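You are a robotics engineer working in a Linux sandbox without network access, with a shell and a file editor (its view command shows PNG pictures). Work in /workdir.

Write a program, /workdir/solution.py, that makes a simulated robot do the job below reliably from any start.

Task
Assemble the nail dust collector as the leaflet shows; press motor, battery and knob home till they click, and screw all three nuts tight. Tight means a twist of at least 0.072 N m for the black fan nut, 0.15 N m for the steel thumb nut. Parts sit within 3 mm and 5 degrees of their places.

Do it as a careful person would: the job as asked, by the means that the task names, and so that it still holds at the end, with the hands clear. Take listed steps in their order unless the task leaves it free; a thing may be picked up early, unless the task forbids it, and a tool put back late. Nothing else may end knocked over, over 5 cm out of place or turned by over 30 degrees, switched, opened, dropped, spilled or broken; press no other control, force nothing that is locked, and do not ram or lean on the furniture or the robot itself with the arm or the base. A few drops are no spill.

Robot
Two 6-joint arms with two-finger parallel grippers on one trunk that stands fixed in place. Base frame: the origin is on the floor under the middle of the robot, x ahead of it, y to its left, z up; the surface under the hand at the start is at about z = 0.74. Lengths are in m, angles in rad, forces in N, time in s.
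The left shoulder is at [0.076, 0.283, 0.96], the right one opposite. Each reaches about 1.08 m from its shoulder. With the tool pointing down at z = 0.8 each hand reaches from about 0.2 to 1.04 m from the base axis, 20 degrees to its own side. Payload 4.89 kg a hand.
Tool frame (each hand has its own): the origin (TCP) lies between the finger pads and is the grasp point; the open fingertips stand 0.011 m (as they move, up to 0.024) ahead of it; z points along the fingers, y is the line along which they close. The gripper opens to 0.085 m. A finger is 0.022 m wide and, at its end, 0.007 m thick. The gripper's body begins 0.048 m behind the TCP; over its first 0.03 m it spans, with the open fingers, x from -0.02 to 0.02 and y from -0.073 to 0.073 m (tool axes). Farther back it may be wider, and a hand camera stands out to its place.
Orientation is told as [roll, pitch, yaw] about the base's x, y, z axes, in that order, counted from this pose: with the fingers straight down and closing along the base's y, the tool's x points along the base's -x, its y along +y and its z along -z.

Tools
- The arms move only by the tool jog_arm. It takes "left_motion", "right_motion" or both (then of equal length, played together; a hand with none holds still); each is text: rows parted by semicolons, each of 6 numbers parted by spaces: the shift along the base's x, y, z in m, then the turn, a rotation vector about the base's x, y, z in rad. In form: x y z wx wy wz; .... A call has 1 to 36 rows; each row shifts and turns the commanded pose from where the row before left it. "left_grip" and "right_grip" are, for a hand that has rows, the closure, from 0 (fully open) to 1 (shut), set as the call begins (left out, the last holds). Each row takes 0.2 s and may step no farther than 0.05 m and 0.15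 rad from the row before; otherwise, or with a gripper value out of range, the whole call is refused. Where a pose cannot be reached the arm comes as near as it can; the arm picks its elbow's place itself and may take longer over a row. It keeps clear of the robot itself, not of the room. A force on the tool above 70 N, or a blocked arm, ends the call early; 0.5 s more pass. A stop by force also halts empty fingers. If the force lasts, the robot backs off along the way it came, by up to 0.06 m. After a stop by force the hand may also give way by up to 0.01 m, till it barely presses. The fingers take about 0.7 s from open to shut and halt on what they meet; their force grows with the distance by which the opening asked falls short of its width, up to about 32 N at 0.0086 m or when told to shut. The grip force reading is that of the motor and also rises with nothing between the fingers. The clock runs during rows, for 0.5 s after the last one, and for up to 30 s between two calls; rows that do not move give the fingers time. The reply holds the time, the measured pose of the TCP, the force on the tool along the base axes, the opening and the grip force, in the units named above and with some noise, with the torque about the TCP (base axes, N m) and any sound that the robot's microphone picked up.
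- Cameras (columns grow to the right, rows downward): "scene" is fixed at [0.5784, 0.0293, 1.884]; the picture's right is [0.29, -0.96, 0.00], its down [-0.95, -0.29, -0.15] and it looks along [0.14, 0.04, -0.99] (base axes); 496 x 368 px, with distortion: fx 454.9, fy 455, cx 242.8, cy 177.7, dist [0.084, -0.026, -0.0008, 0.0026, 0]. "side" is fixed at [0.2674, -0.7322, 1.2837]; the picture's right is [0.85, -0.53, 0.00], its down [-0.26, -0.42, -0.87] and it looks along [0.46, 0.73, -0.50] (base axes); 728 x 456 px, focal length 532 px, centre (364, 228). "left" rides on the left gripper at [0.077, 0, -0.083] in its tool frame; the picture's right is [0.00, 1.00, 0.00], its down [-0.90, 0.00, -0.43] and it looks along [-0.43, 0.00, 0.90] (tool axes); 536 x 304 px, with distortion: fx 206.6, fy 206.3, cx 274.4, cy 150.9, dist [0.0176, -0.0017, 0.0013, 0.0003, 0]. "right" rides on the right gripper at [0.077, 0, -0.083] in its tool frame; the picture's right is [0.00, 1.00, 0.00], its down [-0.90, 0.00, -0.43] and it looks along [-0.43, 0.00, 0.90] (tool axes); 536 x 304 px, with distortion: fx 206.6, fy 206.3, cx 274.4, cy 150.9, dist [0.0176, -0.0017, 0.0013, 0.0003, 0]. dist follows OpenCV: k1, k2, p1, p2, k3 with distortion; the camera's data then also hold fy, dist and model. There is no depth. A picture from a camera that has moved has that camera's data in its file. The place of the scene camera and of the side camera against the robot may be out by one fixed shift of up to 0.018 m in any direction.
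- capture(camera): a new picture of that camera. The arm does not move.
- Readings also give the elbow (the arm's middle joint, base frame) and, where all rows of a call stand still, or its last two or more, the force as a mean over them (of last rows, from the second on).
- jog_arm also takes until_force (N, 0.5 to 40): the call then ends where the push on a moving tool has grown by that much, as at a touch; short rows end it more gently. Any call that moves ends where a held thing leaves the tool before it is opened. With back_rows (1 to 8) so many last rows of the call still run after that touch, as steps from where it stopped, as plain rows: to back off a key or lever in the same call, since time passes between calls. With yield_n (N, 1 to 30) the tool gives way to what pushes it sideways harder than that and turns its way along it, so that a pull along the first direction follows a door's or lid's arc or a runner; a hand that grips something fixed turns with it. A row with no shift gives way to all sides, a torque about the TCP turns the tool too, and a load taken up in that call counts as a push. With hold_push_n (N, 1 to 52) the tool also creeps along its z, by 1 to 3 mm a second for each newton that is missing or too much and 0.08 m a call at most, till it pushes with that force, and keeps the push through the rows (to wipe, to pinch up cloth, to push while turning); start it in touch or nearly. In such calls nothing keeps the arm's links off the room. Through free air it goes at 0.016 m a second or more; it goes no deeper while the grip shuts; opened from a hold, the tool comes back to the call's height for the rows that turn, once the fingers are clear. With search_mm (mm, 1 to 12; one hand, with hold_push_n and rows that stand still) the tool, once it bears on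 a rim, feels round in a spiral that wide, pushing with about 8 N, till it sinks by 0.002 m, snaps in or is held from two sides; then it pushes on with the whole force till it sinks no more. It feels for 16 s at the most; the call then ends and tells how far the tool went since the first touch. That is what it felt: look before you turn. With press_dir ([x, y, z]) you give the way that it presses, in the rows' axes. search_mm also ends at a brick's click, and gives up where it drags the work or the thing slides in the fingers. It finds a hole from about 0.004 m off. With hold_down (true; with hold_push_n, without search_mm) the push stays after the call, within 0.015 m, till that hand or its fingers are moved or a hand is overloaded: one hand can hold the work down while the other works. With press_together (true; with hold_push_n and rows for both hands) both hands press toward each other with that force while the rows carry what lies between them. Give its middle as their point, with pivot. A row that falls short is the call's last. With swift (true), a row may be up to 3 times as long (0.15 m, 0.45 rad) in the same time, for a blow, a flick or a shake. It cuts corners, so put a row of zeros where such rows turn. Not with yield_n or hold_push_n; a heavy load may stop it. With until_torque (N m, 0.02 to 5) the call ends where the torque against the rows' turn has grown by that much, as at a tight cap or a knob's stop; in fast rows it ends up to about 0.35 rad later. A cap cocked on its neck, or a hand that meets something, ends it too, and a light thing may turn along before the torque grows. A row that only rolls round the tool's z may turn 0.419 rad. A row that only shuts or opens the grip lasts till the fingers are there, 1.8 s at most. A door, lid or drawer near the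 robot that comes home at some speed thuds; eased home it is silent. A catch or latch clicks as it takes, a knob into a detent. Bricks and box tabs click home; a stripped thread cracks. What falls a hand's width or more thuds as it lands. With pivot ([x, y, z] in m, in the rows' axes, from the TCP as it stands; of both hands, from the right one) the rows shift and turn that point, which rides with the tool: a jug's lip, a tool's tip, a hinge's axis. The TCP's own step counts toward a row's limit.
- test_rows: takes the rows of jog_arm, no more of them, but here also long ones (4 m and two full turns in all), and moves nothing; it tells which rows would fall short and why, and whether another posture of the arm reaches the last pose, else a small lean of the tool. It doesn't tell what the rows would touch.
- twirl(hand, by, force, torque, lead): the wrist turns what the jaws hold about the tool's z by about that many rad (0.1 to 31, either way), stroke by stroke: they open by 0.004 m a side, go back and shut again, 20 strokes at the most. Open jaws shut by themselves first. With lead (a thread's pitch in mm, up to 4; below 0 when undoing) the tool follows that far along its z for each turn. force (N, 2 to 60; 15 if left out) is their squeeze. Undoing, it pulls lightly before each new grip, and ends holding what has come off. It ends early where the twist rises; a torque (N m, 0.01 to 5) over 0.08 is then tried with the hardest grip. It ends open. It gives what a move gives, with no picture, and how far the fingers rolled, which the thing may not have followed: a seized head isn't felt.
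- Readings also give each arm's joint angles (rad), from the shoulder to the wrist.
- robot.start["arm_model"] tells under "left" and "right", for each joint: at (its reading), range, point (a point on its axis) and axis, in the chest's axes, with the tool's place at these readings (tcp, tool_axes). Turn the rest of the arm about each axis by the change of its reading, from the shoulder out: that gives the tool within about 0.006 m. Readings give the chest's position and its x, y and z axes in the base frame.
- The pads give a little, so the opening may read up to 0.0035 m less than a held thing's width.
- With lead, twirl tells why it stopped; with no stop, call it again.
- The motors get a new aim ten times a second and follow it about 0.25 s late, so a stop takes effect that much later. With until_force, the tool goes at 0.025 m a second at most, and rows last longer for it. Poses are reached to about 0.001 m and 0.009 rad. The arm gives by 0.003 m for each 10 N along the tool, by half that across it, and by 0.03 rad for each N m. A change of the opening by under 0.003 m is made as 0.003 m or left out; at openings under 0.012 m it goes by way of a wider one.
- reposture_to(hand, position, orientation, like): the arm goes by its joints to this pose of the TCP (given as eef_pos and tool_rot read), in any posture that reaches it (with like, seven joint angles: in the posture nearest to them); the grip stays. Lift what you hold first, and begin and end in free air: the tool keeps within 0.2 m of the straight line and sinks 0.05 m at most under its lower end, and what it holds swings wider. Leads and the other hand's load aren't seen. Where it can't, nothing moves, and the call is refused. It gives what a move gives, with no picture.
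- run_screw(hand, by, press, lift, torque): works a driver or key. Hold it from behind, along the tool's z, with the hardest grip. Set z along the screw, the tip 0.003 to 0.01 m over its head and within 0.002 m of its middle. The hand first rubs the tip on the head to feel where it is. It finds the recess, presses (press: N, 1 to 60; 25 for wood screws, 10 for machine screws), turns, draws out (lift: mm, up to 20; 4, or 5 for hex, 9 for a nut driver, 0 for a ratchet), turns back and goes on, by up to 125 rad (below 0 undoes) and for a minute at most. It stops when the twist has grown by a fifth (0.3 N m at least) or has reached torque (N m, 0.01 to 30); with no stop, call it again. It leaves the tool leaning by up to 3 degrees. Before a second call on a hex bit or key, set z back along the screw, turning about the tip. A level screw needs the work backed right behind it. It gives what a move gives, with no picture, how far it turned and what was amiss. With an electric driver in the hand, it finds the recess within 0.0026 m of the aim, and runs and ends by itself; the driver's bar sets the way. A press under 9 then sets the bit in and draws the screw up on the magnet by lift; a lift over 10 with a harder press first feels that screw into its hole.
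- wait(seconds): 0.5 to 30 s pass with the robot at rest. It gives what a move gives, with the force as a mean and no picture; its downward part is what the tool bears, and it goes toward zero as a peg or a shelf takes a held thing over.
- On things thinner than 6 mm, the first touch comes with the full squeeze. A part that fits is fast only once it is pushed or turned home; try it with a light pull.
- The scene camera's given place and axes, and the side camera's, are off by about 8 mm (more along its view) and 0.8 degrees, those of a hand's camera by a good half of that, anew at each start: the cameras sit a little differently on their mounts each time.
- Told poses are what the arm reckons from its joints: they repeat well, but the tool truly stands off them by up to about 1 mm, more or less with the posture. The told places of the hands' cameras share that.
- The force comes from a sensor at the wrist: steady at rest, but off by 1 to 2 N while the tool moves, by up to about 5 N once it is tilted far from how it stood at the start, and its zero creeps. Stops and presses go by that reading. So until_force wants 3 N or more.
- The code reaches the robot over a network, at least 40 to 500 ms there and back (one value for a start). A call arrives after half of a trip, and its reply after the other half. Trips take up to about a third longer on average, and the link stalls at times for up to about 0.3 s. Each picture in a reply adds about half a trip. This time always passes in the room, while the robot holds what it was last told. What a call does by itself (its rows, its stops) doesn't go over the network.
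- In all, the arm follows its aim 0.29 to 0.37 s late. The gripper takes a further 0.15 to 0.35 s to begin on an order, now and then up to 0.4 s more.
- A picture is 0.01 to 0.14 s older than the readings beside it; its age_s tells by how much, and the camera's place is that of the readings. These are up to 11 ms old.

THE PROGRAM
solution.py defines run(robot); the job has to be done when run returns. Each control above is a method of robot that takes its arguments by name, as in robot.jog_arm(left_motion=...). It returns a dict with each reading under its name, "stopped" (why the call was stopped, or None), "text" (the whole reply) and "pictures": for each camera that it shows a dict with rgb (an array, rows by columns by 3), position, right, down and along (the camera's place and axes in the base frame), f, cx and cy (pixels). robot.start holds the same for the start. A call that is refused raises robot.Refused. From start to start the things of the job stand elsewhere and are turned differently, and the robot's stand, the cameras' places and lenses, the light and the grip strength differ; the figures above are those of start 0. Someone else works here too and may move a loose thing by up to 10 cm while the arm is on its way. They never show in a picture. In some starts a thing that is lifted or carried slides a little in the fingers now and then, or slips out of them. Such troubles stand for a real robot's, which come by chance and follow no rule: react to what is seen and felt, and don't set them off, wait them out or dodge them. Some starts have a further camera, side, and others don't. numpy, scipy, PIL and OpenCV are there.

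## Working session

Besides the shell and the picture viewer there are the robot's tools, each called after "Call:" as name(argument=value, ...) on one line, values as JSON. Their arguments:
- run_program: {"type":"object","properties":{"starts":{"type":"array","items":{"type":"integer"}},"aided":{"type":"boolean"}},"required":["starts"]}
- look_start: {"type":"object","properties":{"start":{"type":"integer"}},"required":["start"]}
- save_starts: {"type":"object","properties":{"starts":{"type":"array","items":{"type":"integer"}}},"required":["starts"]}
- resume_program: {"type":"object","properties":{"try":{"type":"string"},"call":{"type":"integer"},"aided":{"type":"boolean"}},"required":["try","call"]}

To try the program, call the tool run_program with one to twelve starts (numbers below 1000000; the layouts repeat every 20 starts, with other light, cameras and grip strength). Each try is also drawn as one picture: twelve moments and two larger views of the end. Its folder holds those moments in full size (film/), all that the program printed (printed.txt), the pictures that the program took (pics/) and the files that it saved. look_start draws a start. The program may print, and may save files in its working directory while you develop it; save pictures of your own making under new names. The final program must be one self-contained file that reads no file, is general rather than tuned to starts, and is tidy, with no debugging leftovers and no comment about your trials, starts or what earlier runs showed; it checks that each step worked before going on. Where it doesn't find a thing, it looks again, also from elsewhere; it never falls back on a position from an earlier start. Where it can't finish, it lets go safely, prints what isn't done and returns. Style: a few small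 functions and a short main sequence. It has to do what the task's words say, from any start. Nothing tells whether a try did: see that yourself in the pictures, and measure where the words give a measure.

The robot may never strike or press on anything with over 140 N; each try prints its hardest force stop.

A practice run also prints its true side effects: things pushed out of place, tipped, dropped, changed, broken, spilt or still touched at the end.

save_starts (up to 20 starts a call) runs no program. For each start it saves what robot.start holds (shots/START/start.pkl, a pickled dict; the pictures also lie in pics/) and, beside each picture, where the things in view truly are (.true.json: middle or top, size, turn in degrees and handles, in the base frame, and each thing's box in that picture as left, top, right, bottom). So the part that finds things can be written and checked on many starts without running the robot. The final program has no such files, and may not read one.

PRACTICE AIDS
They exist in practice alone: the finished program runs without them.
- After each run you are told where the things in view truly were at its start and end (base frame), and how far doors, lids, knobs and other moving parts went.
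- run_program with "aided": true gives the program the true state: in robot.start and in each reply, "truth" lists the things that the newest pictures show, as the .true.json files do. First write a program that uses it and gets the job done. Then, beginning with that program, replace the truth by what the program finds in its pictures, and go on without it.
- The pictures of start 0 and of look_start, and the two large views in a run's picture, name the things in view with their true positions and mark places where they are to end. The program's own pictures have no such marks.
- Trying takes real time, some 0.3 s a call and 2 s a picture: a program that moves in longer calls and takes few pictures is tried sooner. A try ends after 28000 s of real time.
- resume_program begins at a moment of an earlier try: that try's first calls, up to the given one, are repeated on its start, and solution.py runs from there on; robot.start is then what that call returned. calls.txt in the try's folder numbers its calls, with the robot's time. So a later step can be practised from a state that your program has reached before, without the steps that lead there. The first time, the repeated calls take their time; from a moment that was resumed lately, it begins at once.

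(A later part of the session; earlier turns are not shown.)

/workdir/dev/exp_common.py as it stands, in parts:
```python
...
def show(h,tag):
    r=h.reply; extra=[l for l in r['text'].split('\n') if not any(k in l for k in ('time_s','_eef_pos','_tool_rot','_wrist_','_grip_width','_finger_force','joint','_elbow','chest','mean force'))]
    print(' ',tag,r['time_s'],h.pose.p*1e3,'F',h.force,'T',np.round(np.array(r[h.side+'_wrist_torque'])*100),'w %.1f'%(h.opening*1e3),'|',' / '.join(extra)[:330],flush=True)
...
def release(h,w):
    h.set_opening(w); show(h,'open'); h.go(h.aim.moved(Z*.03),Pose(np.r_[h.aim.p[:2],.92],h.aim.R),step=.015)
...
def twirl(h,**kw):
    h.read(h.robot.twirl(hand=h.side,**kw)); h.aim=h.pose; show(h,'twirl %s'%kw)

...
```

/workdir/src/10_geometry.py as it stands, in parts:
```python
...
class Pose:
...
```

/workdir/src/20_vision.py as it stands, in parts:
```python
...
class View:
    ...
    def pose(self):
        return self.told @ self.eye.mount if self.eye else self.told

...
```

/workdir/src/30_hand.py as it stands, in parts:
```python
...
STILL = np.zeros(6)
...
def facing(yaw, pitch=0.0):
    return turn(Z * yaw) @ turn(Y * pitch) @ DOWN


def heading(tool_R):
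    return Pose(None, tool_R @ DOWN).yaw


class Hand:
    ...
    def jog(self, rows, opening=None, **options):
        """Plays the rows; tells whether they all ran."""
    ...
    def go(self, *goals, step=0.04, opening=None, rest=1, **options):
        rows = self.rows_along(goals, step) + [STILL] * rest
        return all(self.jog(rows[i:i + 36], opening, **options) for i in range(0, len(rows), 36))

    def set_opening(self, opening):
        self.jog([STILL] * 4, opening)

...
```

Call:
run_program(starts=[27,10,26,23], aided=true)

```text
start 27: the program crashed; ended at 102 s after 55 calls; force stops 0; side effects: dust nut1 is still touched; picture: runs/011_start27/film.png
truly, at the start (base frame, m): dust collector housing middle [0.631, 0.0, 0.79], turned -81.0 degrees; fan impeller middle [0.678, 0.21, 0.761], turned -90.0 degrees; pleated filter middle [0.747, 0.386, 0.76], turned -29.0 degrees; copper grille middle [0.663, -0.25, 0.764], turned -90.0 degrees; wrist pad middle [0.728, -0.442, 0.761], turned -27.0 degrees; fan motor middle [0.541, 0.423, 0.767], turned -9.0 degrees; black fan nut middle [0.603, 0.377, 0.755], turned -53.0 degrees; steel thumb nut middle [0.533, -0.291, 0.754], turned 13.0 degrees; steel thumb nut middle [0.485, -0.288, 0.751], turned -121.0 degrees; battery pack middle [0.436, -0.454, 0.762], turned 43.0 degrees; speed knob middle [0.576, 0.225, 0.756], turned 131.0 degrees; left dust collector parts board middle [0.616, 0.278, 0.744], turned -90.0 degrees; right dust collector parts board middle [0.623, -0.302, 0.744], turned -90.0 degrees; dust collector leaflet middle [0.87, -0.005, 0.873], turned -92.0 degrees
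truly, at the end (base frame, m): dust collector housing middle [0.631, 0.0, 0.79], turned -81.0 degrees; fan impeller middle [0.678, 0.21, 0.761], turned -90.0 degrees; pleated filter middle [0.747, 0.386, 0.76], turned -29.0 degrees; copper grille middle [0.624, 0.042, 0.827], turned -81.0 degrees; wrist pad middle [0.728, -0.442, 0.761], turned -27.0 degrees; fan motor middle [0.541, 0.423, 0.767], turned -9.0 degrees; black fan nut middle [0.603, 0.377, 0.755], turned -53.0 degrees; steel thumb nut middle [0.552, -0.374, 0.754], turned 10.0 degrees; steel thumb nut middle [0.552, 0.03, 0.841], turned 13.0 degrees; battery pack middle [0.436, -0.454, 0.762], turned 43.0 degrees; speed knob middle [0.576, 0.225, 0.756], turned 131.0 degrees; left dust collector parts board middle [0.616, 0.278, 0.744], turned -90.0 degrees; dust collector leaflet middle [0.87, -0.005, 0.873], turned -92.0 degrees; right dust collector parts board middle [0.624, -0.302, 0.744], turned -90.0 degrees
 w 26.2 | 
thumb_nut seen [ 483.3 -287.9  739.3] y-120.8 t0.0 match 0.36
  down 75.0 [ 483.  -287.6  769.9] F [-3.6 -0.1 14.4] T [-1. -5. 10.] w 41.3 | 
  shut 77.5 [ 483.7 -287.1  771.3] F [-3.2  1.5 20.1] T [14. -7.  2.] w 24.1 | 
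  held0 14 [ -0.3   0.2 -32.4] y-120.5 t0.4 expected [ -0.8  -0.8 -32. ] y-120.5 t0.7 0.29
  lift 80.6 [ 483.2 -287.9  926. ] F [ 0.1 -0.3 -0.5] T [ 5.  4. -2.] w 24.1 | 
ff 23.7
  held1 15 [ -0.9  -1.3 -31.7] y-120.5 t0.4 0.26 housing [629.7   0.2 739.4] y-80.9 t0.2 0.30
  descend (rel [0.3 0.4 7.7]) 90.6 [550.6  30.7 869.1] F [ 0.5 -0.5  0.7] T [ 4. -1.  2.] w 24.1 | stopped in row 8 (right hand): the force on the tool changed by as much as was asked; the commanded pose now lies on the row's line, as far along as the tool got
  press 5 {'search_mm': 3} (rel [ 1.6 -0.1  0.2]) 99.0 [551.9  30.2 861.6] F [-0.4 -0.1  1.2] T [ 2. -1.  0.] w 24.1 | the right tool went since the first touch: [0.0015, -0.0004, -0.0075] / stopped in row 10 (right hand): it sank and bears again, or is held from two sides; the commanded pose is now the measured one
  press 4 {} (rel [ 1.6 -0.1  0.2]) 101.7 [551.9  30.2 861.6] F [ 0.  -0.5  3.2] T [2. 3. 1.] w 24.1 | 
time_s: 101.7
left_eef_pos: [0.45, 0.3997, 1.0199]
left_tool_rot: [0.0, -0.002, 0.0]
left_wrist_force: [0.5, 0.2, 0.0]
left_mean force: [0.48, 0.11, 0.11]
left_wrist_torque: [-0.02, 0.06, 0.0]
left_grip_width: 0.0851
left_finger_force: 0.1
left_joint angles: [-0.298, -0.262, 0.0, 2.114, 1.854, 1.571, -0.298]
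left_elbow: [-0.043, 0.3809, 1.371]
right_eef_pos: [0.5519, 0.0302, 0.8616]
right_tool_rot: [0.002, 0.0, 2.4]
right_wrist_force: [0.0, -0.5, 3.2]
right_mean force: [-0.29, -0.44, 3.22]
right_wrist_torque: [0.02, 0.03, 0.01]
right_grip_width: 0.0241
right_finger_force: 23.8
right_joint angles: [0.539, 0.562, 0.0, 1.592, 2.152, 1.573, -1.861]
right_elbow: [0.2509, -0.2979, 1.3201]
right joints allow a turn about the tool's z of: [4.887, -1.047]
chest position: [-0.0, 0.0001, 0.9602]
chest axes: [[1.0, 0.0, 0.0001], [0.0, 1.0, 0.0], [-0.0001, 0.0, 1.0]]
Traceback (most recent call last):
  File "solution.py", line 472, in run
    press(R,g,4); print(R.reply['text']); manual(R,.024,tq=.08)
                                          ^^^^^^
NameError: name 'manual' is not defined

start 10: the program crashed; ended at 92 s after 50 calls; force stops 0; side effects: dust nut1 is still touched; picture: runs/011_start10/film.png
truly, at the start (base frame, m): dust collector housing middle [0.629, -0.018, 0.79], turned -93.0 degrees; fan impeller middle [0.561, 0.232, 0.761], turned -20.0 degrees; pleated filter middle [0.745, 0.366, 0.76], turned 117.0 degrees; copper grille middle [0.663, -0.25, 0.764], turned -90.0 degrees; wrist pad middle [0.75, -0.405, 0.762], turned 24.0 degrees; fan motor middle [0.57, 0.347, 0.77], turned 37.0 degrees; black fan nut middle [0.623, 0.396, 0.755], turned 171.0 degrees; steel thumb nut middle [0.453, -0.456, 0.747], turned -171.0 degrees; steel thumb nut middle [0.547, -0.252, 0.754], turned -167.0 degrees; battery pack middle [0.431, -0.238, 0.762], turned 84.0 degrees; speed knob middle [0.627, 0.325, 0.756], turned 91.0 degrees; left dust collector parts board middle [0.623, 0.282, 0.744], turned -90.0 degrees; right dust collector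 parts board middle [0.623, -0.302, 0.744], turned -90.0 degrees
truly, at the end (base frame, m): dust collector housing middle [0.629, -0.018, 0.79], turned -93.0 degrees; fan impeller middle [0.561, 0.232, 0.761], turned -20.0 degrees; pleated filter middle [0.745, 0.366, 0.76], turned 117.0 degrees; copper grille middle [0.631, 0.025, 0.827], turned -92.0 degrees; wrist pad middle [0.75, -0.405, 0.762], turned 24.0 degrees; fan motor middle [0.57, 0.347, 0.77], turned 37.0 degrees; black fan nut middle [0.623, 0.396, 0.755], turned 171.0 degrees; steel thumb nut middle [0.453, -0.456, 0.747], turned -171.0 degrees; steel thumb nut middle [0.558, 0.027, 0.841], turned -30.0 degrees; battery pack middle [0.431, -0.238, 0.762], turned 84.0 degrees; speed knob middle [0.627, 0.325, 0.756], turned 91.0 degrees; left dust collector parts board middle [0.623, 0.282, 0.744], turned -90.0 degrees; dust collector leaflet middle [0.88, -0.023, 0.873], turned -90.0 degrees; right dust collector parts board middle [0.623, -0.302, 0.744], turned -90.0 degrees
.  1.] w 26.4 | 
thumb_nut seen [ 547.9 -252.2  746.9] y-170.2 t0.0 match 0.52
  down 68.7 [ 547.7 -251.9  773.2] F [-0.1 -0.1  0.5] T [ 2. -3.  1.] w 40.0 | 
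  shut 70.9 [ 547.7 -251.9  773.2] F [-0.3 -0.1  0.7] T [ 1. -5.  2.] w 24.1 | 
  held0 12 [  0.8   0.3 -27. ] y-170.1 t1.6 expected [  0.2  -0.3 -26.3] y-170.2 t0.2 0.54
  lift 73.8 [ 547.7 -252.   929.9] F [-0.1  0.2 -0.4] T [-3. -2.  1.] w 24.1 | 
ff 23.9
  held1 13 [ -0.8   0.1 -25.4] y-170.1 t2.3 0.75 housing [629.1 -17.5 739.3] y-93.0 t0.0 0.31
  descend (rel [0.4 0.7 8.2]) 84.3 [558.3  27.8 863.9] F [-1.2 -0.1  0.6] T [ 4. -3.  1.] w 24.1 | stopped in row 7 (right hand): the force on the tool changed by as much as was asked; the commanded pose now lies on the row's line, as far along as the tool got
  press 5 {'search_mm': 3} (rel [-0.6  0.5  3.9]) 89.7 [557.3  27.6 859.6] F [-0.5 -0.3  1.4] T [1. 4. 3.] w 24.1 | the right tool went since the first touch: [-0.0007, 0.0004, -0.0039] / stopped in row 10 (right hand): it sank and bears again, or is held from two sides; the commanded pose is now the measured one
  press 4 {} (rel [-0.6  0.5  3.9]) 92.4 [557.3  27.6 859.6] F [-0.3 -0.4  3. ] T [1. 1. 2.] w 24.1 | 
time_s: 92.4
left_eef_pos: [0.4499, 0.4001, 1.0204]
left_tool_rot: [0.0, 0.002, -0.002]
left_wrist_force: [0.4, 0.6, 0.2]
left_mean force: [0.62, 0.51, 0.14]
left_wrist_torque: [-0.09, 0.07, -0.01]
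left_grip_width: 0.0853
left_finger_force: 0.1
left_joint angles: [-0.298, -0.262, 0.0, 2.112, 1.85, 1.571, -0.302]
left_elbow: [-0.043, 0.381, 1.371]
right_eef_pos: [0.5573, 0.0276, 0.8596]
right_tool_rot: [0.002, 0.0, 2.403]
right_wrist_force: [-0.3, -0.4, 3.0]
right_mean force: [-0.56, -0.53, 3.35]
right_wrist_torque: [0.01, 0.01, 0.02]
right_grip_width: 0.0241
right_finger_force: 23.4
right_joint angles: [0.531, 0.569, 0.0, 1.587, 2.154, 1.571, -1.873]
right_elbow: [0.254, -0.298, 1.3178]
right joints allow a turn about the tool's z of: [4.887, -1.047]
chest position: [0.0, 0.0, 0.96]
chest axes: [[1.0, 0.0, 0.0001], [0.0, 1.0, 0.0], [-0.0001, 0.0, 1.0]]
Traceback (most recent call last):
  File "solution.py", line 472, in run
    press(R,g,4); print(R.reply['text']); manual(R,.024,tq=.08)
                                          ^^^^^^
NameError: name 'manual' is not defined

start 26: the program crashed; ended at 93 s after 49 calls; force stops 0; side effects: dust nut0 is still touched; picture: runs/011_start26/film.png
truly, at the start (base frame, m): dust collector housing middle [0.648, -0.026, 0.79], turned -92.0 degrees; fan impeller middle [0.723, 0.21, 0.761], turned -89.0 degrees; pleated filter middle [0.732, 0.381, 0.76], turned -131.0 degrees; copper grille middle [0.713, -0.25, 0.764], turned -90.0 degrees; wrist pad middle [0.76, -0.438, 0.762], turned 146.0 degrees; fan motor middle [0.604, 0.284, 0.77], turned -12.0 degrees; black fan nut middle [0.626, 0.149, 0.755], turned -12.0 degrees; steel thumb nut middle [0.417, -0.239, 0.747], turned 93.0 degrees; steel thumb nut middle [0.465, -0.228, 0.747], turned 65.0 degrees; battery pack middle [0.571, -0.456, 0.766], turned 83.0 degrees; speed knob middle [0.573, 0.401, 0.756], turned -77.0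 degrees; right dust collector parts board middle [0.673, -0.302, 0.744], turned -90.0 degrees; left dust collector parts board middle [0.66, 0.277, 0.744], turned -89.0 degrees; dust collector leaflet middle [0.926, -0.018, 0.873], turned -89.0 degrees
truly, at the end (base frame, m): dust collector housing middle [0.648, -0.026, 0.79], turned -91.0 degrees; fan impeller middle [0.723, 0.21, 0.761], turned -89.0 degrees; pleated filter middle [0.732, 0.381, 0.76], turned -131.0 degrees; copper grille middle [0.649, 0.016, 0.827], turned -91.0 degrees; wrist pad middle [0.76, -0.438, 0.762], turned 146.0 degrees; fan motor middle [0.604, 0.284, 0.77], turned -12.0 degrees; black fan nut middle [0.626, 0.149, 0.755], turned -12.0 degrees; steel thumb nut middle [0.576, 0.018, 0.841], turned -131.0 degrees; steel thumb nut middle [0.465, -0.228, 0.747], turned 65.0 degrees; battery pack middle [0.571, -0.456, 0.766], turned 83.0 degrees; speed knob middle [0.573, 0.401, 0.756], turned -77.0 degrees; left dust collector parts board middle [0.66, 0.277, 0.744], turned -89.0 degrees; dust collector leaflet middle [0.926, -0.018, 0.873], turned -89.0 degrees; right dust collector parts board middle [0.673, -0.302, 0.744], turned -90.0 degrees
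0.7 -0.1 -0.5]) 54.9 [649.7  16.5 854.2] F [-0.2  0.2  0.4] T [  6. -15.   1.] w 14.1 | stopped in row 24 (right hand): the force on the tool changed by as much as was asked; the commanded pose now lies on the row's line, as far along as the tool got
  open 56.9 [649.8  16.6 854.2] F [-0.4  0.2  0.8] T [-3. -5.  2.] w 25.9 | 
thumb_nut seen [ 417.4 -239.2  738.9] y92.8 t0.0 match 0.51
  down 73.2 [ 417.7 -239.2  764.6] F [-0.4  0.3  0.8] T [-4. -7.  1.] w 40.0 | 
  shut 75.4 [ 417.7 -239.2  764.5] F [-0.6  0.2  0.9] T [ -3. -10.   1.] w 23.7 | 
  held0 12 [  0.5  -0.  -26.5] y92.7 t1.7 expected [ -0.3   0.1 -25.6] y92.7 t0.2 0.55
  lift 78.8 [ 417.1 -239.3  930.4] F [ 0.1  0.  -1.2] T [-1. -1. -1.] w 23.7 | 
ff 43.1
  held1 13 [ -1.    0.1 -26. ] y92.6 t2.0 0.75 housing [648.4 -25.7 739.4] y-91.7 t0.2 0.38
  descend (rel [-0.6  0.   5.9]) 90.1 [575.4  18.2 860.5] F [0.  0.6 0.8] T [-6.  4.  1.] w 23.7 | stopped in row 9 (right hand): the force on the tool changed by as much as was asked; the commanded pose now lies on the row's line, as far along as the tool got
  press 4 {} (rel [-0.6  0.   5.9]) 92.9 [575.4  18.2 860.5] F [-0.1  0.3  3.4] T [-8.  5.  2.] w 23.7 | 
time_s: 92.9
left_eef_pos: [0.4498, 0.4001, 1.0203]
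left_tool_rot: [0.0, 0.0, 0.0]
left_wrist_force: [0.5, 0.4, 0.5]
left_mean force: [0.66, 0.39, 0.56]
left_wrist_torque: [-0.06, 0.07, 0.01]
left_grip_width: 0.0851
left_finger_force: 0.1
left_joint angles: [-0.298, -0.262, 0.0, 2.112, 1.85, 1.571, -0.3]
left_elbow: [-0.0431, 0.3809, 1.3699]
right_eef_pos: [0.5754, 0.0182, 0.8605]
right_tool_rot: [-0.003, -0.002, 2.4]
right_wrist_force: [-0.1, 0.3, 3.4]
right_mean force: [-0.14, 0.15, 3.19]
right_wrist_torque: [-0.08, 0.05, 0.02]
right_grip_width: 0.0237
right_finger_force: 42.5
right_joint angles: [0.504, 0.581, 0.0, 1.564, 2.149, 1.569, -1.895]
right_elbow: [0.2609, -0.3009, 1.3149]
right joints allow a turn about the tool's z of: [4.887, -1.047]
chest position: [0.0001, 0.0001, 0.9601]
chest axes: [[1.0, 0.0, 0.0001], [0.0, 1.0, 0.0], [-0.0001, 0.0, 1.0]]
Traceback (most recent call last):
  File "solution.py", line 472, in run
    press(R,g,4); print(R.reply['text']); manual(R,.024,tq=.08)
                                          ^^^^^^
NameError: name 'manual' is not defined

start 23: the program crashed; ended at 83 s after 49 calls; force stops 0; side effects: dust nut0 is still touched; picture: runs/011_start23/film.png
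truly, at the start (base frame, m): dust collector housing middle [0.66, 0.077, 0.79], turned -84.0 degrees; fan impeller middle [0.735, 0.314, 0.761], turned -90.0 degrees; pleated filter middle [0.764, 0.461, 0.76], turned -70.0 degrees; copper grille middle [0.713, -0.15, 0.764], turned -90.0 degrees; wrist pad middle [0.742, -0.306, 0.762], turned 96.0 degrees; fan motor middle [0.593, 0.267, 0.77], turned 100.0 degrees; black fan nut middle [0.613, 0.434, 0.755], turned -179.0 degrees; steel thumb nut middle [0.59, -0.158, 0.754], turned 176.0 degrees; steel thumb nut middle [0.47, -0.229, 0.747], turned 97.0 degrees; battery pack middle [0.52, -0.169, 0.767], turned -64.0 degrees; speed knob middle [0.601, 0.517, 0.754], turned 39.0 degrees; left dust collector parts board middle [0.673, 0.382, 0.744], turned -90.0 degrees; right dust collector parts board middle [0.673, -0.202, 0.744], turned -90.0 degrees
truly, at the end (base frame, m): dust collector housing middle [0.66, 0.076, 0.79], turned -84.0 degrees; fan impeller middle [0.735, 0.314, 0.761], turned -90.0 degrees; pleated filter middle [0.764, 0.461, 0.76], turned -70.0 degrees; copper grille middle [0.655, 0.118, 0.827], turned -84.0 degrees; wrist pad middle [0.742, -0.306, 0.762], turned 96.0 degrees; fan motor middle [0.593, 0.267, 0.77], turned 100.0 degrees; black fan nut middle [0.613, 0.434, 0.755], turned -179.0 degrees; steel thumb nut middle [0.583, 0.11, 0.841], turned -47.0 degrees; steel thumb nut middle [0.47, -0.229, 0.747], turned 97.0 degrees; battery pack middle [0.52, -0.169, 0.767], turned -64.0 degrees; speed knob middle [0.601, 0.517, 0.754], turned 39.0 degrees; left dust collector parts board middle [0.673, 0.382, 0.744], turned -90.0 degrees; dust collector leaflet middle [0.913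, 0.09, 0.873], turned -90.0 degrees; right dust collector parts board middle [0.673, -0.202, 0.744], turned -90.0 degrees

  descend (rel [ 0.5  1.7 28.3]) 47.6 [653.2 137.9 883.2] F [ 0.7  0.5 -0.7] T [ 6.  7. -8.] w 14.0 | stopped in row 7 (right hand): the force on the tool changed by as much as was asked; the commanded pose now lies on the row's line, as far along as the tool got
  open 49.5 [653.2 137.9 883.2] F [-0.3 -0.1  0.1] T [ 1. -2.  0.] w 26.5 | 
thumb_nut seen [ 591.  -158.   747.8] y174.7 t0.0 match 0.49
  down 64.5 [ 591.  -158.2  773.3] F [0.6 0.  0. ] T [0. 9. 0.] w 40.5 | 
  shut 66.7 [ 591.  -158.2  773.4] F [ 0.4 -0.2  0.4] T [3. 6. 0.] w 23.7 | 
  held0 12 [  0.6  -0.  -26.4] y174.7 t1.2 expected [  0.    0.3 -25.6] y174.6 t0.1 0.49
  lift 69.7 [ 591.  -158.1  929.8] F [ 0.5 -0.1 -0.8] T [ 1.  6. -1.] w 23.7 | 
ff 29.4
  held1 13 [ -0.5   0.1 -25.3] y174.7 t1.3 0.65 housing [660.3  77.1 739.8] y-84.0 t0.0 0.33
  descend (rel [-0.9 -0.2  4.8]) 80.4 [583.  110.8 860.2] F [-0.2 -0.1  0.6] T [3. 8. 2.] w 23.7 | stopped in row 9 (right hand): the force on the tool changed by as much as was asked; the commanded pose now lies on the row's line, as far along as the tool got
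  press 4 {} (rel [-0.9 -0.2  4.8]) 83.1 [583.  110.8 860.2] F [-4.1 -1.8  4.9] T [1. 7. 0.] w 23.7 | 
time_s: 83.1
left_eef_pos: [0.4501, 0.3998, 1.02]
left_tool_rot: [0.0, 0.0, -0.001]
left_wrist_force: [0.3, 0.0, 0.5]
left_mean force: [0.32, 0.24, 0.49]
left_wrist_torque: [-0.02, 0.05, -0.02]
left_grip_width: 0.0851
left_finger_force: 0.1
left_joint angles: [-0.298, -0.26, 0.0, 2.112, 1.852, 1.571, -0.298]
left_elbow: [-0.043, 0.3809, 1.3709]
right_eef_pos: [0.583, 0.1108, 0.8602]
right_tool_rot: [0.0, 0.002, 2.4]
right_wrist_force: [-4.1, -1.8, 4.9]
right_mean force: [-3.65, -1.69, 3.65]
right_wrist_torque: [0.01, 0.07, 0.0]
right_grip_width: 0.0237
right_finger_force: 29.6
right_joint angles: [0.613, 0.728, 0.0, 1.307, 2.035, 1.573, -1.787]
right_elbow: [0.2869, -0.2522, 1.2779]
right joints allow a turn about the tool's z of: [4.712, -1.222]
chest position: [-0.0002, -0.0, 0.9601]
chest axes: [[1.0, 0.0, 0.0002], [0.0, 1.0, 0.0], [-0.0002, 0.0, 1.0]]
Traceback (most recent call last):
  File "solution.py", line 472, in run
    press(R,g,4); print(R.reply['text']); manual(R,.024,tq=.08)
                                          ^^^^^^
NameError: name 'manual' is not defined
```

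```bash
cd /workdir && cat > dev/exp5.py <<'E'

def roll(h,by,step=.4,**kw):
    n=math.ceil(abs(by)/step); ax=h.aim.R[:,2]
    return h.jog([np.r_[0,0,0,ax*by/n]]*n,**kw)
def tz(h): return h.reply[h.side+'_wrist_torque'][2]
def zero(h,n=8):
    o=[]
    for i in range(n): h.jog([STILL]); o.append(tz(h))
    return np.mean(o),np.std(o)
def manual(h,w,lim=2.7,tq=.08):
    p0=h.pose.p.copy(); tot=0
    for k in range(12):
        y0=heading(h.pose.R)
        ok=roll(h,y0+lim,until_torque=tq); tot+=y0-heading(h.pose.R); show(h,'stroke %d tot %.1f'%(k,tot))
        if not ok: return
        h.jog([STILL]*2,w+.008); roll(h,-(lim-heading(h.aim.R)))
        h.go(Pose(p0-Z*(.0008*tot/2/np.pi+.0005),facing(lim)),rest=0); h.jog([STILL]*3,0)
def curve(h,w,n,step,rest=1):
    h.set_opening(w+.008); roll(h,-(1.5-heading(h.aim.R))); z=zero(h); h.set_opening(0); out=[]
    for k in range(n):
        h.jog([np.r_[0,0,0,h.aim.R[:,2]*step]]+[STILL]*rest); out.append(round(100*tz(h)))
    print('curve',step,'zero %.3f %.3f'%z,'ff',h.reply[h.side+'_finger_force'],out)
    out=[]
    for k in range(8): h.jog([STILL]); out.append(round(100*tz(h)))
    print('  hold',out)
def run(robot):
    R=Hand(robot,'right')
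    manual(R,.024)
    curve(R,.024,30,.04)
    curve(R,.024,20,.1,0)
    twirl(R,by=3,force=60,torque=0.3); print(R.reply['text'][-200:])
    twirl(R,by=3,force=60,torque=0.16); print(R.reply['text'][-200:])
    curve(R,.024,24,-.04)
    release(R,.036)
E
./mk dev/exp5.py
```

```text
(no output)
```

Call:
resume_program(try="011_start10", call=50)

```text
start 10: the program ran to its end; ended at 364 s after 171 calls; force stops 0; side effects: none; picture: runs/012_start10/film.png
truly, at the start (base frame, m): dust collector housing middle [0.629, -0.018, 0.79], turned -93.0 degrees; fan impeller middle [0.561, 0.232, 0.761], turned -20.0 degrees; pleated filter middle [0.745, 0.366, 0.76], turned 117.0 degrees; copper grille middle [0.663, -0.25, 0.764], turned -90.0 degrees; wrist pad middle [0.75, -0.405, 0.762], turned 24.0 degrees; fan motor middle [0.57, 0.347, 0.77], turned 37.0 degrees; black fan nut middle [0.623, 0.396, 0.755], turned 171.0 degrees; steel thumb nut middle [0.453, -0.456, 0.747], turned -171.0 degrees; steel thumb nut middle [0.547, -0.252, 0.754], turned -167.0 degrees; battery pack middle [0.431, -0.238, 0.762], turned 84.0 degrees; speed knob middle [0.627, 0.325, 0.756], turned 91.0 degrees; left dust collector parts board middle [0.623, 0.282, 0.744], turned -90.0 degrees; right dust collector parts board middle [0.623, -0.302, 0.744], turned -90.0 degrees
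truly, at the end (base frame, m): dust collector housing middle [0.628, -0.018, 0.79], turned -92.0 degrees; fan impeller middle [0.561, 0.232, 0.761], turned -20.0 degrees; pleated filter middle [0.745, 0.366, 0.76], turned 117.0 degrees; copper grille middle [0.63, 0.024, 0.826], turned -92.0 degrees; wrist pad middle [0.75, -0.405, 0.762], turned 24.0 degrees; fan motor middle [0.57, 0.347, 0.77], turned 37.0 degrees; black fan nut middle [0.623, 0.396, 0.755], turned 171.0 degrees; steel thumb nut middle [0.453, -0.456, 0.747], turned -171.0 degrees; steel thumb nut middle [0.557, 0.027, 0.836], turned -49.0 degrees; battery pack middle [0.431, -0.238, 0.762], turned 84.0 degrees; speed knob middle [0.627, 0.325, 0.756], turned 91.0 degrees; left dust collector parts board middle [0.623, 0.282, 0.744], turned -90.0 degrees; dust collector leaflet middle [0.88, -0.023, 0.873], turned -90.0 degrees; right dust collector parts board middle [0.623, -0.302, 0.744], turned -90.0 degrees
  stroke 0 tot 4.9 97.0 [557.1  26.6 859.1] F [-0.8 -2.5  0.7] T [-4. -6.  2.] w 24.1 | 
  stroke 1 tot 10.3 109.6 [557.4  26.7 857. ] F [ 0.1  0.  -1.8] T [ 2. -1.  0.] w 23.5 | 
  stroke 2 tot 15.7 122.7 [557.6  26.8 857.2] F [0.  2.5 0.1] T [ -2. -11.   1.] w 24.1 | 
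  stroke 3 tot 21.0 134.6 [557.7  26.6 856.8] F [-2.3  4.9 -0.2] T [ 1. -3.  1.] w 24.1 | 
  stroke 4 tot 26.4 148.4 [557.9  26.3 856.2] F [-0.4  4.5 -0.3] T [-2. -9.  2.] w 23.5 | 
  stroke 5 tot 31.8 160.5 [557.6  26.5 855. ] F [-2.7  3.1 -0.2] T [ 0. -3.  3.] w 23.5 | 
  stroke 6 tot 37.2 172.7 [557.9  26.6 854.4] F [-2.3  2.5  0.1] T [ 1. -4.  3.] w 24.1 | 
  stroke 7 tot 37.9 181.8 [557.2  26.8 854.8] F [-0.3  1.1  0.1] T [-2. 11. -8.] w 23.5 | stopped in row 4 (right hand): the torque grew by the amount asked; the commanded pose is now the measured one
curve 0.04 zero 0.004 0.005 ff 24.3 [10, 11, 13, 13, 13, 14, 14, 16, 20, 15, 15, 19, 19, 18, 9, 13, 12, 11, 10, 19, 21, 19, 22, 19, 17, 16, 18, 11, 11, 13]
  hold [11, 6, 6, 0, -2, -2, -3, 3]
curve 0.1 zero 0.001 0.003 ff 23.9 [24, 19, 16, 13, 22, 19, 13, 15, 19, 20, 13, 16, 20, 14, 13, 16, 20, 18, 16, 15]
  hold [11, 4, 4, 5, 3, 3, 1, -1]
  twirl {'by': 3, 'force': 60, 'torque': 0.3} 297.8 [557.4  25.9 854.5] F [0.4 0.1 0.1] T [-1.  4.  0.] w 36.0 | fingers rolled: 3.002 / strokes: 3
0.0, 1.599, 2.176, 1.578, 1.939]
right_elbow: [0.255, -0.2971, 1.3171]
chest position: [0.0, 0.0, 0.96]
chest axes: [[1.0, 0.0, 0.0], [0.0, 1.0, 0.0], [0.0, 0.0, 1.0]]
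fingers rolled: 3.002
strokes: 3
  twirl {'by': 3, 'force': 60, 'torque': 0.16} 310.7 [557.4  25.9 854.5] F [0.4 0.2 0. ] T [-1.  5.  0.] w 35.7 | fingers rolled: 0.0 / strokes: 2 / stopped: the twist at the wrist rose to the torque asked for
71, 1.3171]
chest position: [0.0, 0.0, 0.96]
chest axes: [[1.0, 0.0, 0.0], [0.0, 1.0, 0.0], [0.0, 0.0, 1.0]]
fingers rolled: 0.0
strokes: 2
stopped: the twist at the wrist rose to the torque asked for
curve -0.04 zero 0.000 0.005 ff 24.1 [-21, -18, -17, -16, -13, -14, -11, -17, -17, -19, -15, -18, -16, -13, -13, -8, -8, -11, -16, -19, -22, -19, -18, -14]
  hold [-10, -6, -5, -3, -2, 0, -1, -2]
  open 361.3 [557.8  26.  854.5] F [0.3 0.1 0.3] T [0. 4. 0.] w 35.7 |
```

```bash
cd /workdir && ./mk dev/exp3.py; df -h . | tail -1; du -sh runs
```

```text
/dev/vda        252G  2.2G   79G   3% /
800M	runs
```

Call:
run_program(starts=[30,31,32,33,34,35,36,37,38,39], aided=true)

```text
start 30: the program ran to its end; ended at 165 s after 116 calls; force stops 0; side effects: none; picture: runs/013_start30/film.png
truly, at the start (base frame, m): dust collector housing middle [0.629, -0.018, 0.79], turned -93.0 degrees; fan impeller middle [0.561, 0.232, 0.761], turned -20.0 degrees; pleated filter middle [0.745, 0.366, 0.76], turned 117.0 degrees; copper grille middle [0.663, -0.25, 0.764], turned -90.0 degrees; wrist pad middle [0.75, -0.405, 0.762], turned 24.0 degrees; fan motor middle [0.57, 0.347, 0.77], turned 37.0 degrees; black fan nut middle [0.623, 0.396, 0.755], turned 171.0 degrees; steel thumb nut middle [0.453, -0.456, 0.747], turned -171.0 degrees; steel thumb nut middle [0.547, -0.252, 0.754], turned -167.0 degrees; battery pack middle [0.431, -0.238, 0.762], turned 84.0 degrees; speed knob middle [0.627,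 0.325, 0.756], turned 91.0 degrees; left dust collector parts board middle [0.623, 0.282, 0.744], turned -90.0 degrees; right dust collector parts board middle [0.623, -0.302, 0.744], turned -90.0 degrees
truly, at the end (base frame, m): dust collector housing middle [0.629, -0.018, 0.79], turned -93.0 degrees; fan impeller middle [0.561, 0.232, 0.761], turned -20.0 degrees; pleated filter middle [0.745, 0.366, 0.76], turned 117.0 degrees; copper grille middle [0.663, -0.25, 0.764], turned -90.0 degrees; wrist pad middle [0.75, -0.405, 0.762], turned 24.0 degrees; fan motor middle [0.57, 0.347, 0.77], turned 37.0 degrees; black fan nut middle [0.623, 0.396, 0.755], turned 171.0 degrees; steel thumb nut middle [0.453, -0.456, 0.747], turned -171.0 degrees; steel thumb nut middle [0.547, -0.252, 0.754], turned -167.0 degrees; battery pack middle [0.431, -0.238, 0.762], turned 84.0 degrees; speed knob middle [0.627, 0.325, 0.756], turned 91.0 degrees; right dust collector parts board middle [0.623, -0.302, 0.744], turned -90.0 degrees; left dust collector parts board middle [0.623, 0.282, 0.744], turned -90.0 degrees
left 27.9 84.2
right 29.8 164.8

start 31: the program ran to its end; ended at 187 s after 116 calls; force stops 0; side effects: none; picture: runs/013_start31/film.png
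truly, at the start (base frame, m): dust collector housing middle [0.6, -0.03, 0.79], turned -88.0 degrees; fan impeller middle [0.691, 0.186, 0.761], turned 11.0 degrees; pleated filter middle [0.684, 0.404, 0.76], turned -41.0 degrees; copper grille middle [0.656, -0.243, 0.764], turned -89.0 degrees; wrist pad middle [0.643, -0.402, 0.762], turned 168.0 degrees; fan motor middle [0.547, 0.352, 0.77], turned -90.0 degrees; black fan nut middle [0.58, 0.243, 0.755], turned -134.0 degrees; steel thumb nut middle [0.501, -0.233, 0.754], turned -1.0 degrees; steel thumb nut middle [0.509, -0.432, 0.753], turned -89.0 degrees; battery pack middle [0.378, -0.267, 0.762], turned -3.0 degrees; speed knob middle [0.571, 0.182, 0.756], turned 156.0 degrees; left dust collector parts board middle [0.622, 0.283, 0.744], turned -90.0 degrees; right dust collector parts board middle [0.617, -0.296, 0.744], turned -89.0 degrees; square teal gel bottle middle [0.744, -0.322, 1.5], turned -90.0 degrees; right polish display parts board middle [0.848, -0.282, 1.464], turned -90.0 degrees; white display shelf middle [0.848, -0.252, 1.476], turned 0.0 degrees
truly, at the end (base frame, m): dust collector housing middle [0.6, -0.03, 0.79], turned -88.0 degrees; fan impeller middle [0.691, 0.186, 0.761], turned 11.0 degrees; pleated filter middle [0.684, 0.404, 0.76], turned -41.0 degrees; copper grille middle [0.656, -0.243, 0.764], turned -89.0 degrees; wrist pad middle [0.643, -0.402, 0.762], turned 168.0 degrees; fan motor middle [0.547, 0.352, 0.77], turned -90.0 degrees; black fan nut middle [0.58, 0.243, 0.755], turned -134.0 degrees; steel thumb nut middle [0.501, -0.233, 0.754], turned -1.0 degrees; steel thumb nut middle [0.509, -0.432, 0.753], turned -89.0 degrees; battery pack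 middle [0.378, -0.267, 0.762], turned -3.0 degrees; speed knob middle [0.571, 0.182, 0.756], turned 156.0 degrees; right dust collector parts board middle [0.617, -0.296, 0.744], turned -89.0 degrees; left dust collector parts board middle [0.622, 0.283, 0.744], turned -90.0 degrees
left 21.6 96.0
right 20.8 187.0

start 32: the program ran to its end; ended at 176 s after 116 calls; force stops 0; side effects: none; picture: runs/013_start32/film.png
truly, at the start (base frame, m): dust collector housing middle [0.67, 0.033, 0.79], turned -84.0 degrees; fan impeller middle [0.735, 0.264, 0.761], turned -90.0 degrees; pleated filter middle [0.801, 0.445, 0.76], turned -53.0 degrees; copper grille middle [0.713, -0.2, 0.764], turned -90.0 degrees; wrist pad middle [0.712, -0.391, 0.761], turned 93.0 degrees; fan motor middle [0.598, 0.447, 0.77], turned -11.0 degrees; black fan nut middle [0.637, 0.356, 0.755], turned 28.0 degrees; steel thumb nut middle [0.467, -0.226, 0.747], turned -147.0 degrees; steel thumb nut middle [0.537, -0.332, 0.752], turned -83.0 degrees; battery pack middle [0.567, -0.407, 0.766], turned 79.0 degrees; speed knob middle [0.59, 0.34, 0.756], turned -2.0 degrees; right dust collector parts board middle [0.673, -0.252, 0.744], turned -90.0 degrees; left dust collector parts board middle [0.673, 0.332, 0.744], turned -90.0 degrees
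truly, at the end (base frame, m): dust collector housing middle [0.67, 0.033, 0.79], turned -84.0 degrees; fan impeller middle [0.735, 0.264, 0.761], turned -90.0 degrees; pleated filter middle [0.801, 0.445, 0.76], turned -53.0 degrees; copper grille middle [0.713, -0.2, 0.764], turned -90.0 degrees; wrist pad middle [0.712, -0.391, 0.761], turned 93.0 degrees; fan motor middle [0.598, 0.447, 0.77], turned -11.0 degrees; black fan nut middle [0.637, 0.356, 0.755], turned 28.0 degrees; steel thumb nut middle [0.467, -0.226, 0.747], turned -147.0 degrees; steel thumb nut middle [0.537, -0.332, 0.752], turned -83.0 degrees; battery pack middle [0.567, -0.407, 0.766], turned 79.0 degrees; speed knob middle [0.59, 0.34, 0.756], turned -2.0 degrees; left dust collector parts board middle [0.673, 0.332, 0.744], turned -90.0 degrees; right dust collector parts board middle [0.673, -0.252, 0.744], turned -90.0 degrees
left 29.3 89.4
right 30.1 175.9

start 33: the program ran to its end; ended at 198 s after 116 calls; force stops 0; side effects: none; picture: runs/013_start33/film.png
truly, at the start (base frame, m): dust collector housing middle [0.67, -0.021, 0.79], turned -95.0 degrees; fan impeller middle [0.723, 0.214, 0.761], turned -92.0 degrees; pleated filter middle [0.779, 0.405, 0.76], turned -179.0 degrees; copper grille middle [0.713, -0.25, 0.764], turned -90.0 degrees; wrist pad middle [0.698, -0.441, 0.761], turned 99.0 degrees; fan motor middle [0.589, 0.414, 0.77], turned -113.0 degrees; black fan nut middle [0.626, 0.313, 0.755], turned -116.0 degrees; steel thumb nut middle [0.498, -0.24, 0.747], turned 79.0 degrees; steel thumb nut middle [0.567, -0.423, 0.754], turned 28.0 degrees; battery pack middle [0.41, -0.259, 0.762], turned -6.0 degrees; speed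 knob middle [0.615, 0.204, 0.756], turned -179.0 degrees; left dust collector parts board middle [0.664, 0.284, 0.744], turned -92.0 degrees; right dust collector parts board middle [0.673, -0.302, 0.744], turned -90.0 degrees; dust collector leaflet middle [0.918, 0.019, 0.873], turned -91.0 degrees
truly, at the end (base frame, m): dust collector housing middle [0.67, -0.021, 0.79], turned -95.0 degrees; fan impeller middle [0.723, 0.214, 0.761], turned -92.0 degrees; pleated filter middle [0.779, 0.405, 0.76], turned -179.0 degrees; copper grille middle [0.713, -0.25, 0.764], turned -90.0 degrees; wrist pad middle [0.698, -0.441, 0.761], turned 99.0 degrees; fan motor middle [0.589, 0.414, 0.77], turned -113.0 degrees; black fan nut middle [0.626, 0.313, 0.755], turned -116.0 degrees; steel thumb nut middle [0.498, -0.24, 0.747], turned 79.0 degrees; steel thumb nut middle [0.567, -0.423, 0.754], turned 28.0 degrees; battery pack middle [0.41, -0.259, 0.762], turned -6.0 degrees; speed knob middle [0.615, 0.204, 0.756], turned -179.0 degrees; right dust collector parts board middle [0.673, -0.302, 0.744], turned -90.0 degrees; left dust collector parts board middle [0.664, 0.284, 0.744], turned -92.0 degrees
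left 30.0 101.0
right 30.0 197.4

start 34: the program ran to its end; ended at 183 s after 116 calls; force stops 0; side effects: none; picture: runs/013_start34/film.png
truly, at the start (base frame, m): dust collector housing middle [0.653, 0.054, 0.79], turned -89.0 degrees; fan impeller middle [0.716, 0.254, 0.761], turned -95.0 degrees; pleated filter middle [0.806, 0.444, 0.76], turned 64.0 degrees; copper grille middle [0.713, -0.2, 0.764], turned -90.0 degrees; wrist pad middle [0.773, -0.365, 0.762], turned 8.0 degrees; fan motor middle [0.595, 0.459, 0.77], turned 102.0 degrees; black fan nut middle [0.634, 0.27, 0.755], turned -130.0 degrees; steel thumb nut middle [0.492, -0.348, 0.747], turned -32.0 degrees; steel thumb nut middle [0.465, -0.399, 0.747], turned 108.0 degrees; battery pack middle [0.484, -0.166, 0.762], turned -153.0 degrees; speed knob middle [0.672, 0.429, 0.756], turned 49.0 degrees; left dust collector parts board middle [0.66, 0.327, 0.744], turned -95.0 degrees; right dust collector parts board middle [0.673, -0.252, 0.744], turned -90.0 degrees; dust collector leaflet middle [0.923, 0.114, 0.873], turned -89.0 degrees
truly, at the end (base frame, m): dust collector housing middle [0.653, 0.054, 0.79], turned -89.0 degrees; fan impeller middle [0.716, 0.254, 0.761], turned -95.0 degrees; pleated filter middle [0.806, 0.444, 0.76], turned 64.0 degrees; copper grille middle [0.713, -0.2, 0.764], turned -90.0 degrees; wrist pad middle [0.773, -0.365, 0.762], turned 8.0 degrees; fan motor middle [0.595, 0.459, 0.77], turned 102.0 degrees; black fan nut middle [0.634, 0.27, 0.755], turned -130.0 degrees; steel thumb nut middle [0.492, -0.348, 0.747], turned -32.0 degrees; steel thumb nut middle [0.465, -0.399, 0.747], turned 108.0 degrees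; battery pack middle [0.484, -0.166, 0.762], turned -153.0 degrees; speed knob middle [0.672, 0.429, 0.756], turned 49.0 degrees; left dust collector parts board middle [0.66, 0.327, 0.744], turned -95.0 degrees; right dust collector parts board middle [0.673, -0.252, 0.744], turned -90.0 degrees
left 28.0 93.5
right 31.7 183.3

start 35: the program ran to its end; ended at 164 s after 116 calls; force stops 0; side effects: none; picture: runs/013_start35/film.png
truly, at the start (base frame, m): dust collector housing middle [0.671, 0.006, 0.79], turned -78.0 degrees; fan impeller middle [0.718, 0.208, 0.761], turned 85.0 degrees; pleated filter middle [0.794, 0.392, 0.76], turned -50.0 degrees; copper grille middle [0.713, -0.25, 0.764], turned -90.0 degrees; wrist pad middle [0.813, -0.419, 0.759], turned -12.0 degrees; fan motor middle [0.6, 0.228, 0.77], turned -74.0 degrees; black fan nut middle [0.648, 0.434, 0.75], turned 88.0 degrees; steel thumb nut middle [0.563, -0.438, 0.752], turned 172.0 degrees; steel thumb nut middle [0.59, -0.27, 0.754], turned -37.0 degrees; battery pack middle [0.511, -0.349, 0.766], turned 122.0 degrees; speed knob middle [0.818, 0.273, 0.748], turned 123.0 degrees; left dust collector parts board middle [0.673, 0.282, 0.744], turned -90.0 degrees; right dust collector parts board middle [0.673, -0.302, 0.744], turned -90.0 degrees
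truly, at the end (base frame, m): dust collector housing middle [0.671, 0.006, 0.79], turned -78.0 degrees; fan impeller middle [0.718, 0.208, 0.761], turned 85.0 degrees; pleated filter middle [0.794, 0.392, 0.76], turned -50.0 degrees; copper grille middle [0.713, -0.25, 0.764], turned -90.0 degrees; wrist pad middle [0.813, -0.419, 0.759], turned -12.0 degrees; fan motor middle [0.6, 0.228, 0.77], turned -74.0 degrees; black fan nut middle [0.648, 0.434, 0.75], turned 88.0 degrees; steel thumb nut middle [0.563, -0.438, 0.752], turned 172.0 degrees; steel thumb nut middle [0.59, -0.27, 0.754], turned -37.0 degrees; battery pack middle [0.511, -0.349, 0.766], turned 122.0 degrees; speed knob middle [0.818, 0.273, 0.748], turned 123.0 degrees; right dust collector parts board middle [0.673, -0.302, 0.744], turned -90.0 degrees; left dust collector parts board middle [0.673, 0.282, 0.744], turned -90.0 degrees
left 25.4 82.5
right 25.8 163.7

start 36: the program ran to its end; ended at 215 s after 116 calls; force stops 0; side effects: none; picture: runs/013_start36/film.png
truly, at the start (base frame, m): dust collector housing middle [0.634, -0.026, 0.79], turned -95.0 degrees; fan impeller middle [0.675, 0.18, 0.761], turned 168.0 degrees; pleated filter middle [0.753, 0.387, 0.76], turned 98.0 degrees; copper grille middle [0.663, -0.25, 0.764], turned -90.0 degrees; wrist pad middle [0.694, -0.402, 0.762], turned -128.0 degrees; fan motor middle [0.539, 0.397, 0.77], turned -142.0 degrees; black fan nut middle [0.587, 0.302, 0.755], turned 105.0 degrees; steel thumb nut middle [0.542, -0.263, 0.754], turned -55.0 degrees; steel thumb nut middle [0.387, -0.457, 0.747], turned -32.0 degrees; battery pack middle [0.382, -0.252, 0.762], turned 169.0 degrees;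 speed knob middle [0.576, 0.186, 0.756], turned 24.0 degrees; right dust collector parts board middle [0.623, -0.302, 0.744], turned -90.0 degrees; left dust collector parts board middle [0.618, 0.285, 0.744], turned -92.0 degrees; dust collector leaflet middle [0.868, 0.044, 0.873], turned -89.0 degrees
truly, at the end (base frame, m): dust collector housing middle [0.634, -0.026, 0.79], turned -95.0 degrees; fan impeller middle [0.675, 0.18, 0.761], turned 168.0 degrees; pleated filter middle [0.753, 0.387, 0.76], turned 98.0 degrees; copper grille middle [0.663, -0.25, 0.764], turned -90.0 degrees; wrist pad middle [0.694, -0.402, 0.762], turned -128.0 degrees; fan motor middle [0.539, 0.397, 0.77], turned -142.0 degrees; black fan nut middle [0.587, 0.302, 0.755], turned 105.0 degrees; steel thumb nut middle [0.542, -0.263, 0.754], turned -55.0 degrees; steel thumb nut middle [0.387, -0.457, 0.747], turned -32.0 degrees; battery pack middle [0.382, -0.252, 0.762], turned 169.0 degrees; speed knob middle [0.576, 0.186, 0.756], turned 24.0 degrees; right dust collector parts board middle [0.623, -0.302, 0.744], turned -90.0 degrees; left dust collector parts board middle [0.618, 0.285, 0.744], turned -92.0 degrees
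left 28.6 109.3
right 25.7 214.4

start 37: the program ran to its end; ended at 184 s after 116 calls; force stops 0; side effects: none; picture: runs/013_start37/film.png
truly, at the start (base frame, m): dust collector housing middle [0.861, 0.029, 0.79], turned -81.0 degrees; fan impeller middle [0.918, 0.241, 0.761], turned 26.0 degrees; pleated filter middle [0.937, 0.414, 0.76], turned 77.0 degrees; copper grille middle [0.913, -0.2, 0.764], turned -90.0 degrees; wrist pad middle [0.927, -0.361, 0.762], turned 56.0 degrees; fan motor middle [0.798, 0.402, 0.77], turned -90.0 degrees; black fan nut middle [0.793, 0.332, 0.755], turned -90.0 degrees; steel thumb nut middle [0.796, -0.276, 0.754], turned 132.0 degrees; steel thumb nut middle [0.679, -0.413, 0.747], turned -56.0 degrees; battery pack middle [0.685, -0.271, 0.762], turned -2.0 degrees; speed knob middle [0.831, 0.459, 0.756], turned 140.0 degrees; right dust collector parts board middle [0.873, -0.252, 0.744], turned -90.0 degrees
truly, at the end (base frame, m): dust collector housing middle [0.861, 0.029, 0.79], turned -81.0 degrees; fan impeller middle [0.918, 0.241, 0.761], turned 26.0 degrees; pleated filter middle [0.937, 0.414, 0.76], turned 77.0 degrees; copper grille middle [0.913, -0.2, 0.764], turned -90.0 degrees; wrist pad middle [0.927, -0.361, 0.762], turned 56.0 degrees; fan motor middle [0.798, 0.402, 0.77], turned -90.0 degrees; black fan nut middle [0.793, 0.332, 0.755], turned -90.0 degrees; steel thumb nut middle [0.796, -0.276, 0.754], turned 132.0 degrees; steel thumb nut middle [0.679, -0.413, 0.747], turned -56.0 degrees; battery pack middle [0.685, -0.271, 0.762], turned -2.0 degrees; speed knob middle [0.831, 0.459, 0.756], turned 140.0 degrees
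left 24.2 94.7
right 22.5 183.6

start 38: the program ran to its end; ended at 180 s after 116 calls; force stops 0; side effects: none; picture: runs/013_start38/film.png
truly, at the start (base frame, m): dust collector housing middle [0.636, -0.016, 0.79], turned -102.0 degrees; fan impeller middle [0.685, 0.214, 0.761], turned -90.0 degrees; pleated filter middle [0.712, 0.378, 0.76], turned -120.0 degrees; copper grille middle [0.663, -0.25, 0.764], turned -90.0 degrees; wrist pad middle [0.72, -0.382, 0.762], turned -96.0 degrees; fan motor middle [0.539, 0.392, 0.77], turned -177.0 degrees; black fan nut middle [0.586, 0.287, 0.755], turned 79.0 degrees; steel thumb nut middle [0.481, -0.311, 0.747], turned -85.0 degrees; steel thumb nut middle [0.393, -0.286, 0.747], turned 133.0 degrees; battery pack middle [0.536, -0.446, 0.767], turned -110.0 degrees; speed knob middle [0.547, 0.185, 0.756], turned -52.0 degrees; right dust collector parts board middle [0.623, -0.302, 0.744], turned -90.0 degrees; left dust collector parts board middle [0.623, 0.282, 0.744], turned -90.0 degrees; square teal gel bottle middle [0.744, -0.322, 1.5], turned -90.0 degrees; dust collector leaflet middle [0.871, 0.036, 0.873], turned -90.0 degrees; right polish display parts board middle [0.848, -0.282, 1.464], turned -90.0 degrees
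truly, at the end (base frame, m): dust collector housing middle [0.636, -0.016, 0.79], turned -102.0 degrees; fan impeller middle [0.685, 0.214, 0.761], turned -90.0 degrees; pleated filter middle [0.712, 0.378, 0.76], turned -120.0 degrees; copper grille middle [0.663, -0.25, 0.764], turned -90.0 degrees; wrist pad middle [0.72, -0.382, 0.762], turned -96.0 degrees; fan motor middle [0.539, 0.392, 0.77], turned -177.0 degrees; black fan nut middle [0.586, 0.287, 0.755], turned 79.0 degrees; steel thumb nut middle [0.481, -0.311, 0.747], turned -85.0 degrees; steel thumb nut middle [0.393, -0.286, 0.747], turned 133.0 degrees; battery pack middle [0.536, -0.446, 0.767], turned -110.0 degrees; speed knob middle [0.547, 0.185, 0.756], turned -52.0 degrees; right dust collector parts board middle [0.623, -0.302, 0.744], turned -90.0 degrees; left dust collector parts board middle [0.623, 0.282, 0.744], turned -90.0 degrees
left 33.5 92.5
right 32.0 180.3

start 39: the program ran to its end; ended at 165 s after 116 calls; force stops 0; side effects: none; picture: runs/013_start39/film.png
truly, at the start (base frame, m): dust collector housing middle [0.669, -0.013, 0.79], turned -91.0 degrees; fan impeller middle [0.675, 0.191, 0.761], turned -92.0 degrees; pleated filter middle [0.761, 0.337, 0.759], turned 85.0 degrees; copper grille middle [0.663, -0.25, 0.764], turned -90.0 degrees; wrist pad middle [0.755, -0.397, 0.762], turned -146.0 degrees; fan motor middle [0.543, 0.334, 0.77], turned -92.0 degrees; black fan nut middle [0.588, 0.378, 0.755], turned -166.0 degrees; steel thumb nut middle [0.503, -0.438, 0.752], turned 146.0 degrees; steel thumb nut middle [0.444, -0.248, 0.747], turned -30.0 degrees; battery pack middle [0.527, -0.363, 0.77], turned -56.0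 degrees; speed knob middle [0.594, 0.228, 0.756], turned -172.0 degrees; left dust collector parts board middle [0.616, 0.261, 0.744], turned -92.0 degrees; right dust collector parts board middle [0.623, -0.302, 0.744], turned -90.0 degrees
truly, at the end (base frame, m): dust collector housing middle [0.669, -0.013, 0.79], turned -91.0 degrees; fan impeller middle [0.675, 0.191, 0.761], turned -92.0 degrees; pleated filter middle [0.761, 0.337, 0.759], turned 85.0 degrees; copper grille middle [0.663, -0.25, 0.764], turned -90.0 degrees; wrist pad middle [0.755, -0.397, 0.762], turned -146.0 degrees; fan motor middle [0.543, 0.334, 0.77], turned -92.0 degrees; black fan nut middle [0.588, 0.378, 0.755], turned -166.0 degrees; steel thumb nut middle [0.503, -0.438, 0.752], turned 146.0 degrees; steel thumb nut middle [0.444, -0.248, 0.747], turned -30.0 degrees; battery pack middle [0.527, -0.363, 0.77], turned -56.0 degrees; speed knob middle [0.594, 0.228, 0.756], turned -172.0 degrees; right dust collector parts board middle [0.623, -0.302, 0.744], turned -90.0 degrees; left dust collector parts board middle [0.616, 0.261, 0.744], turned -92.0 degrees
left 29.6 84.7
right 21.0 164.9
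```

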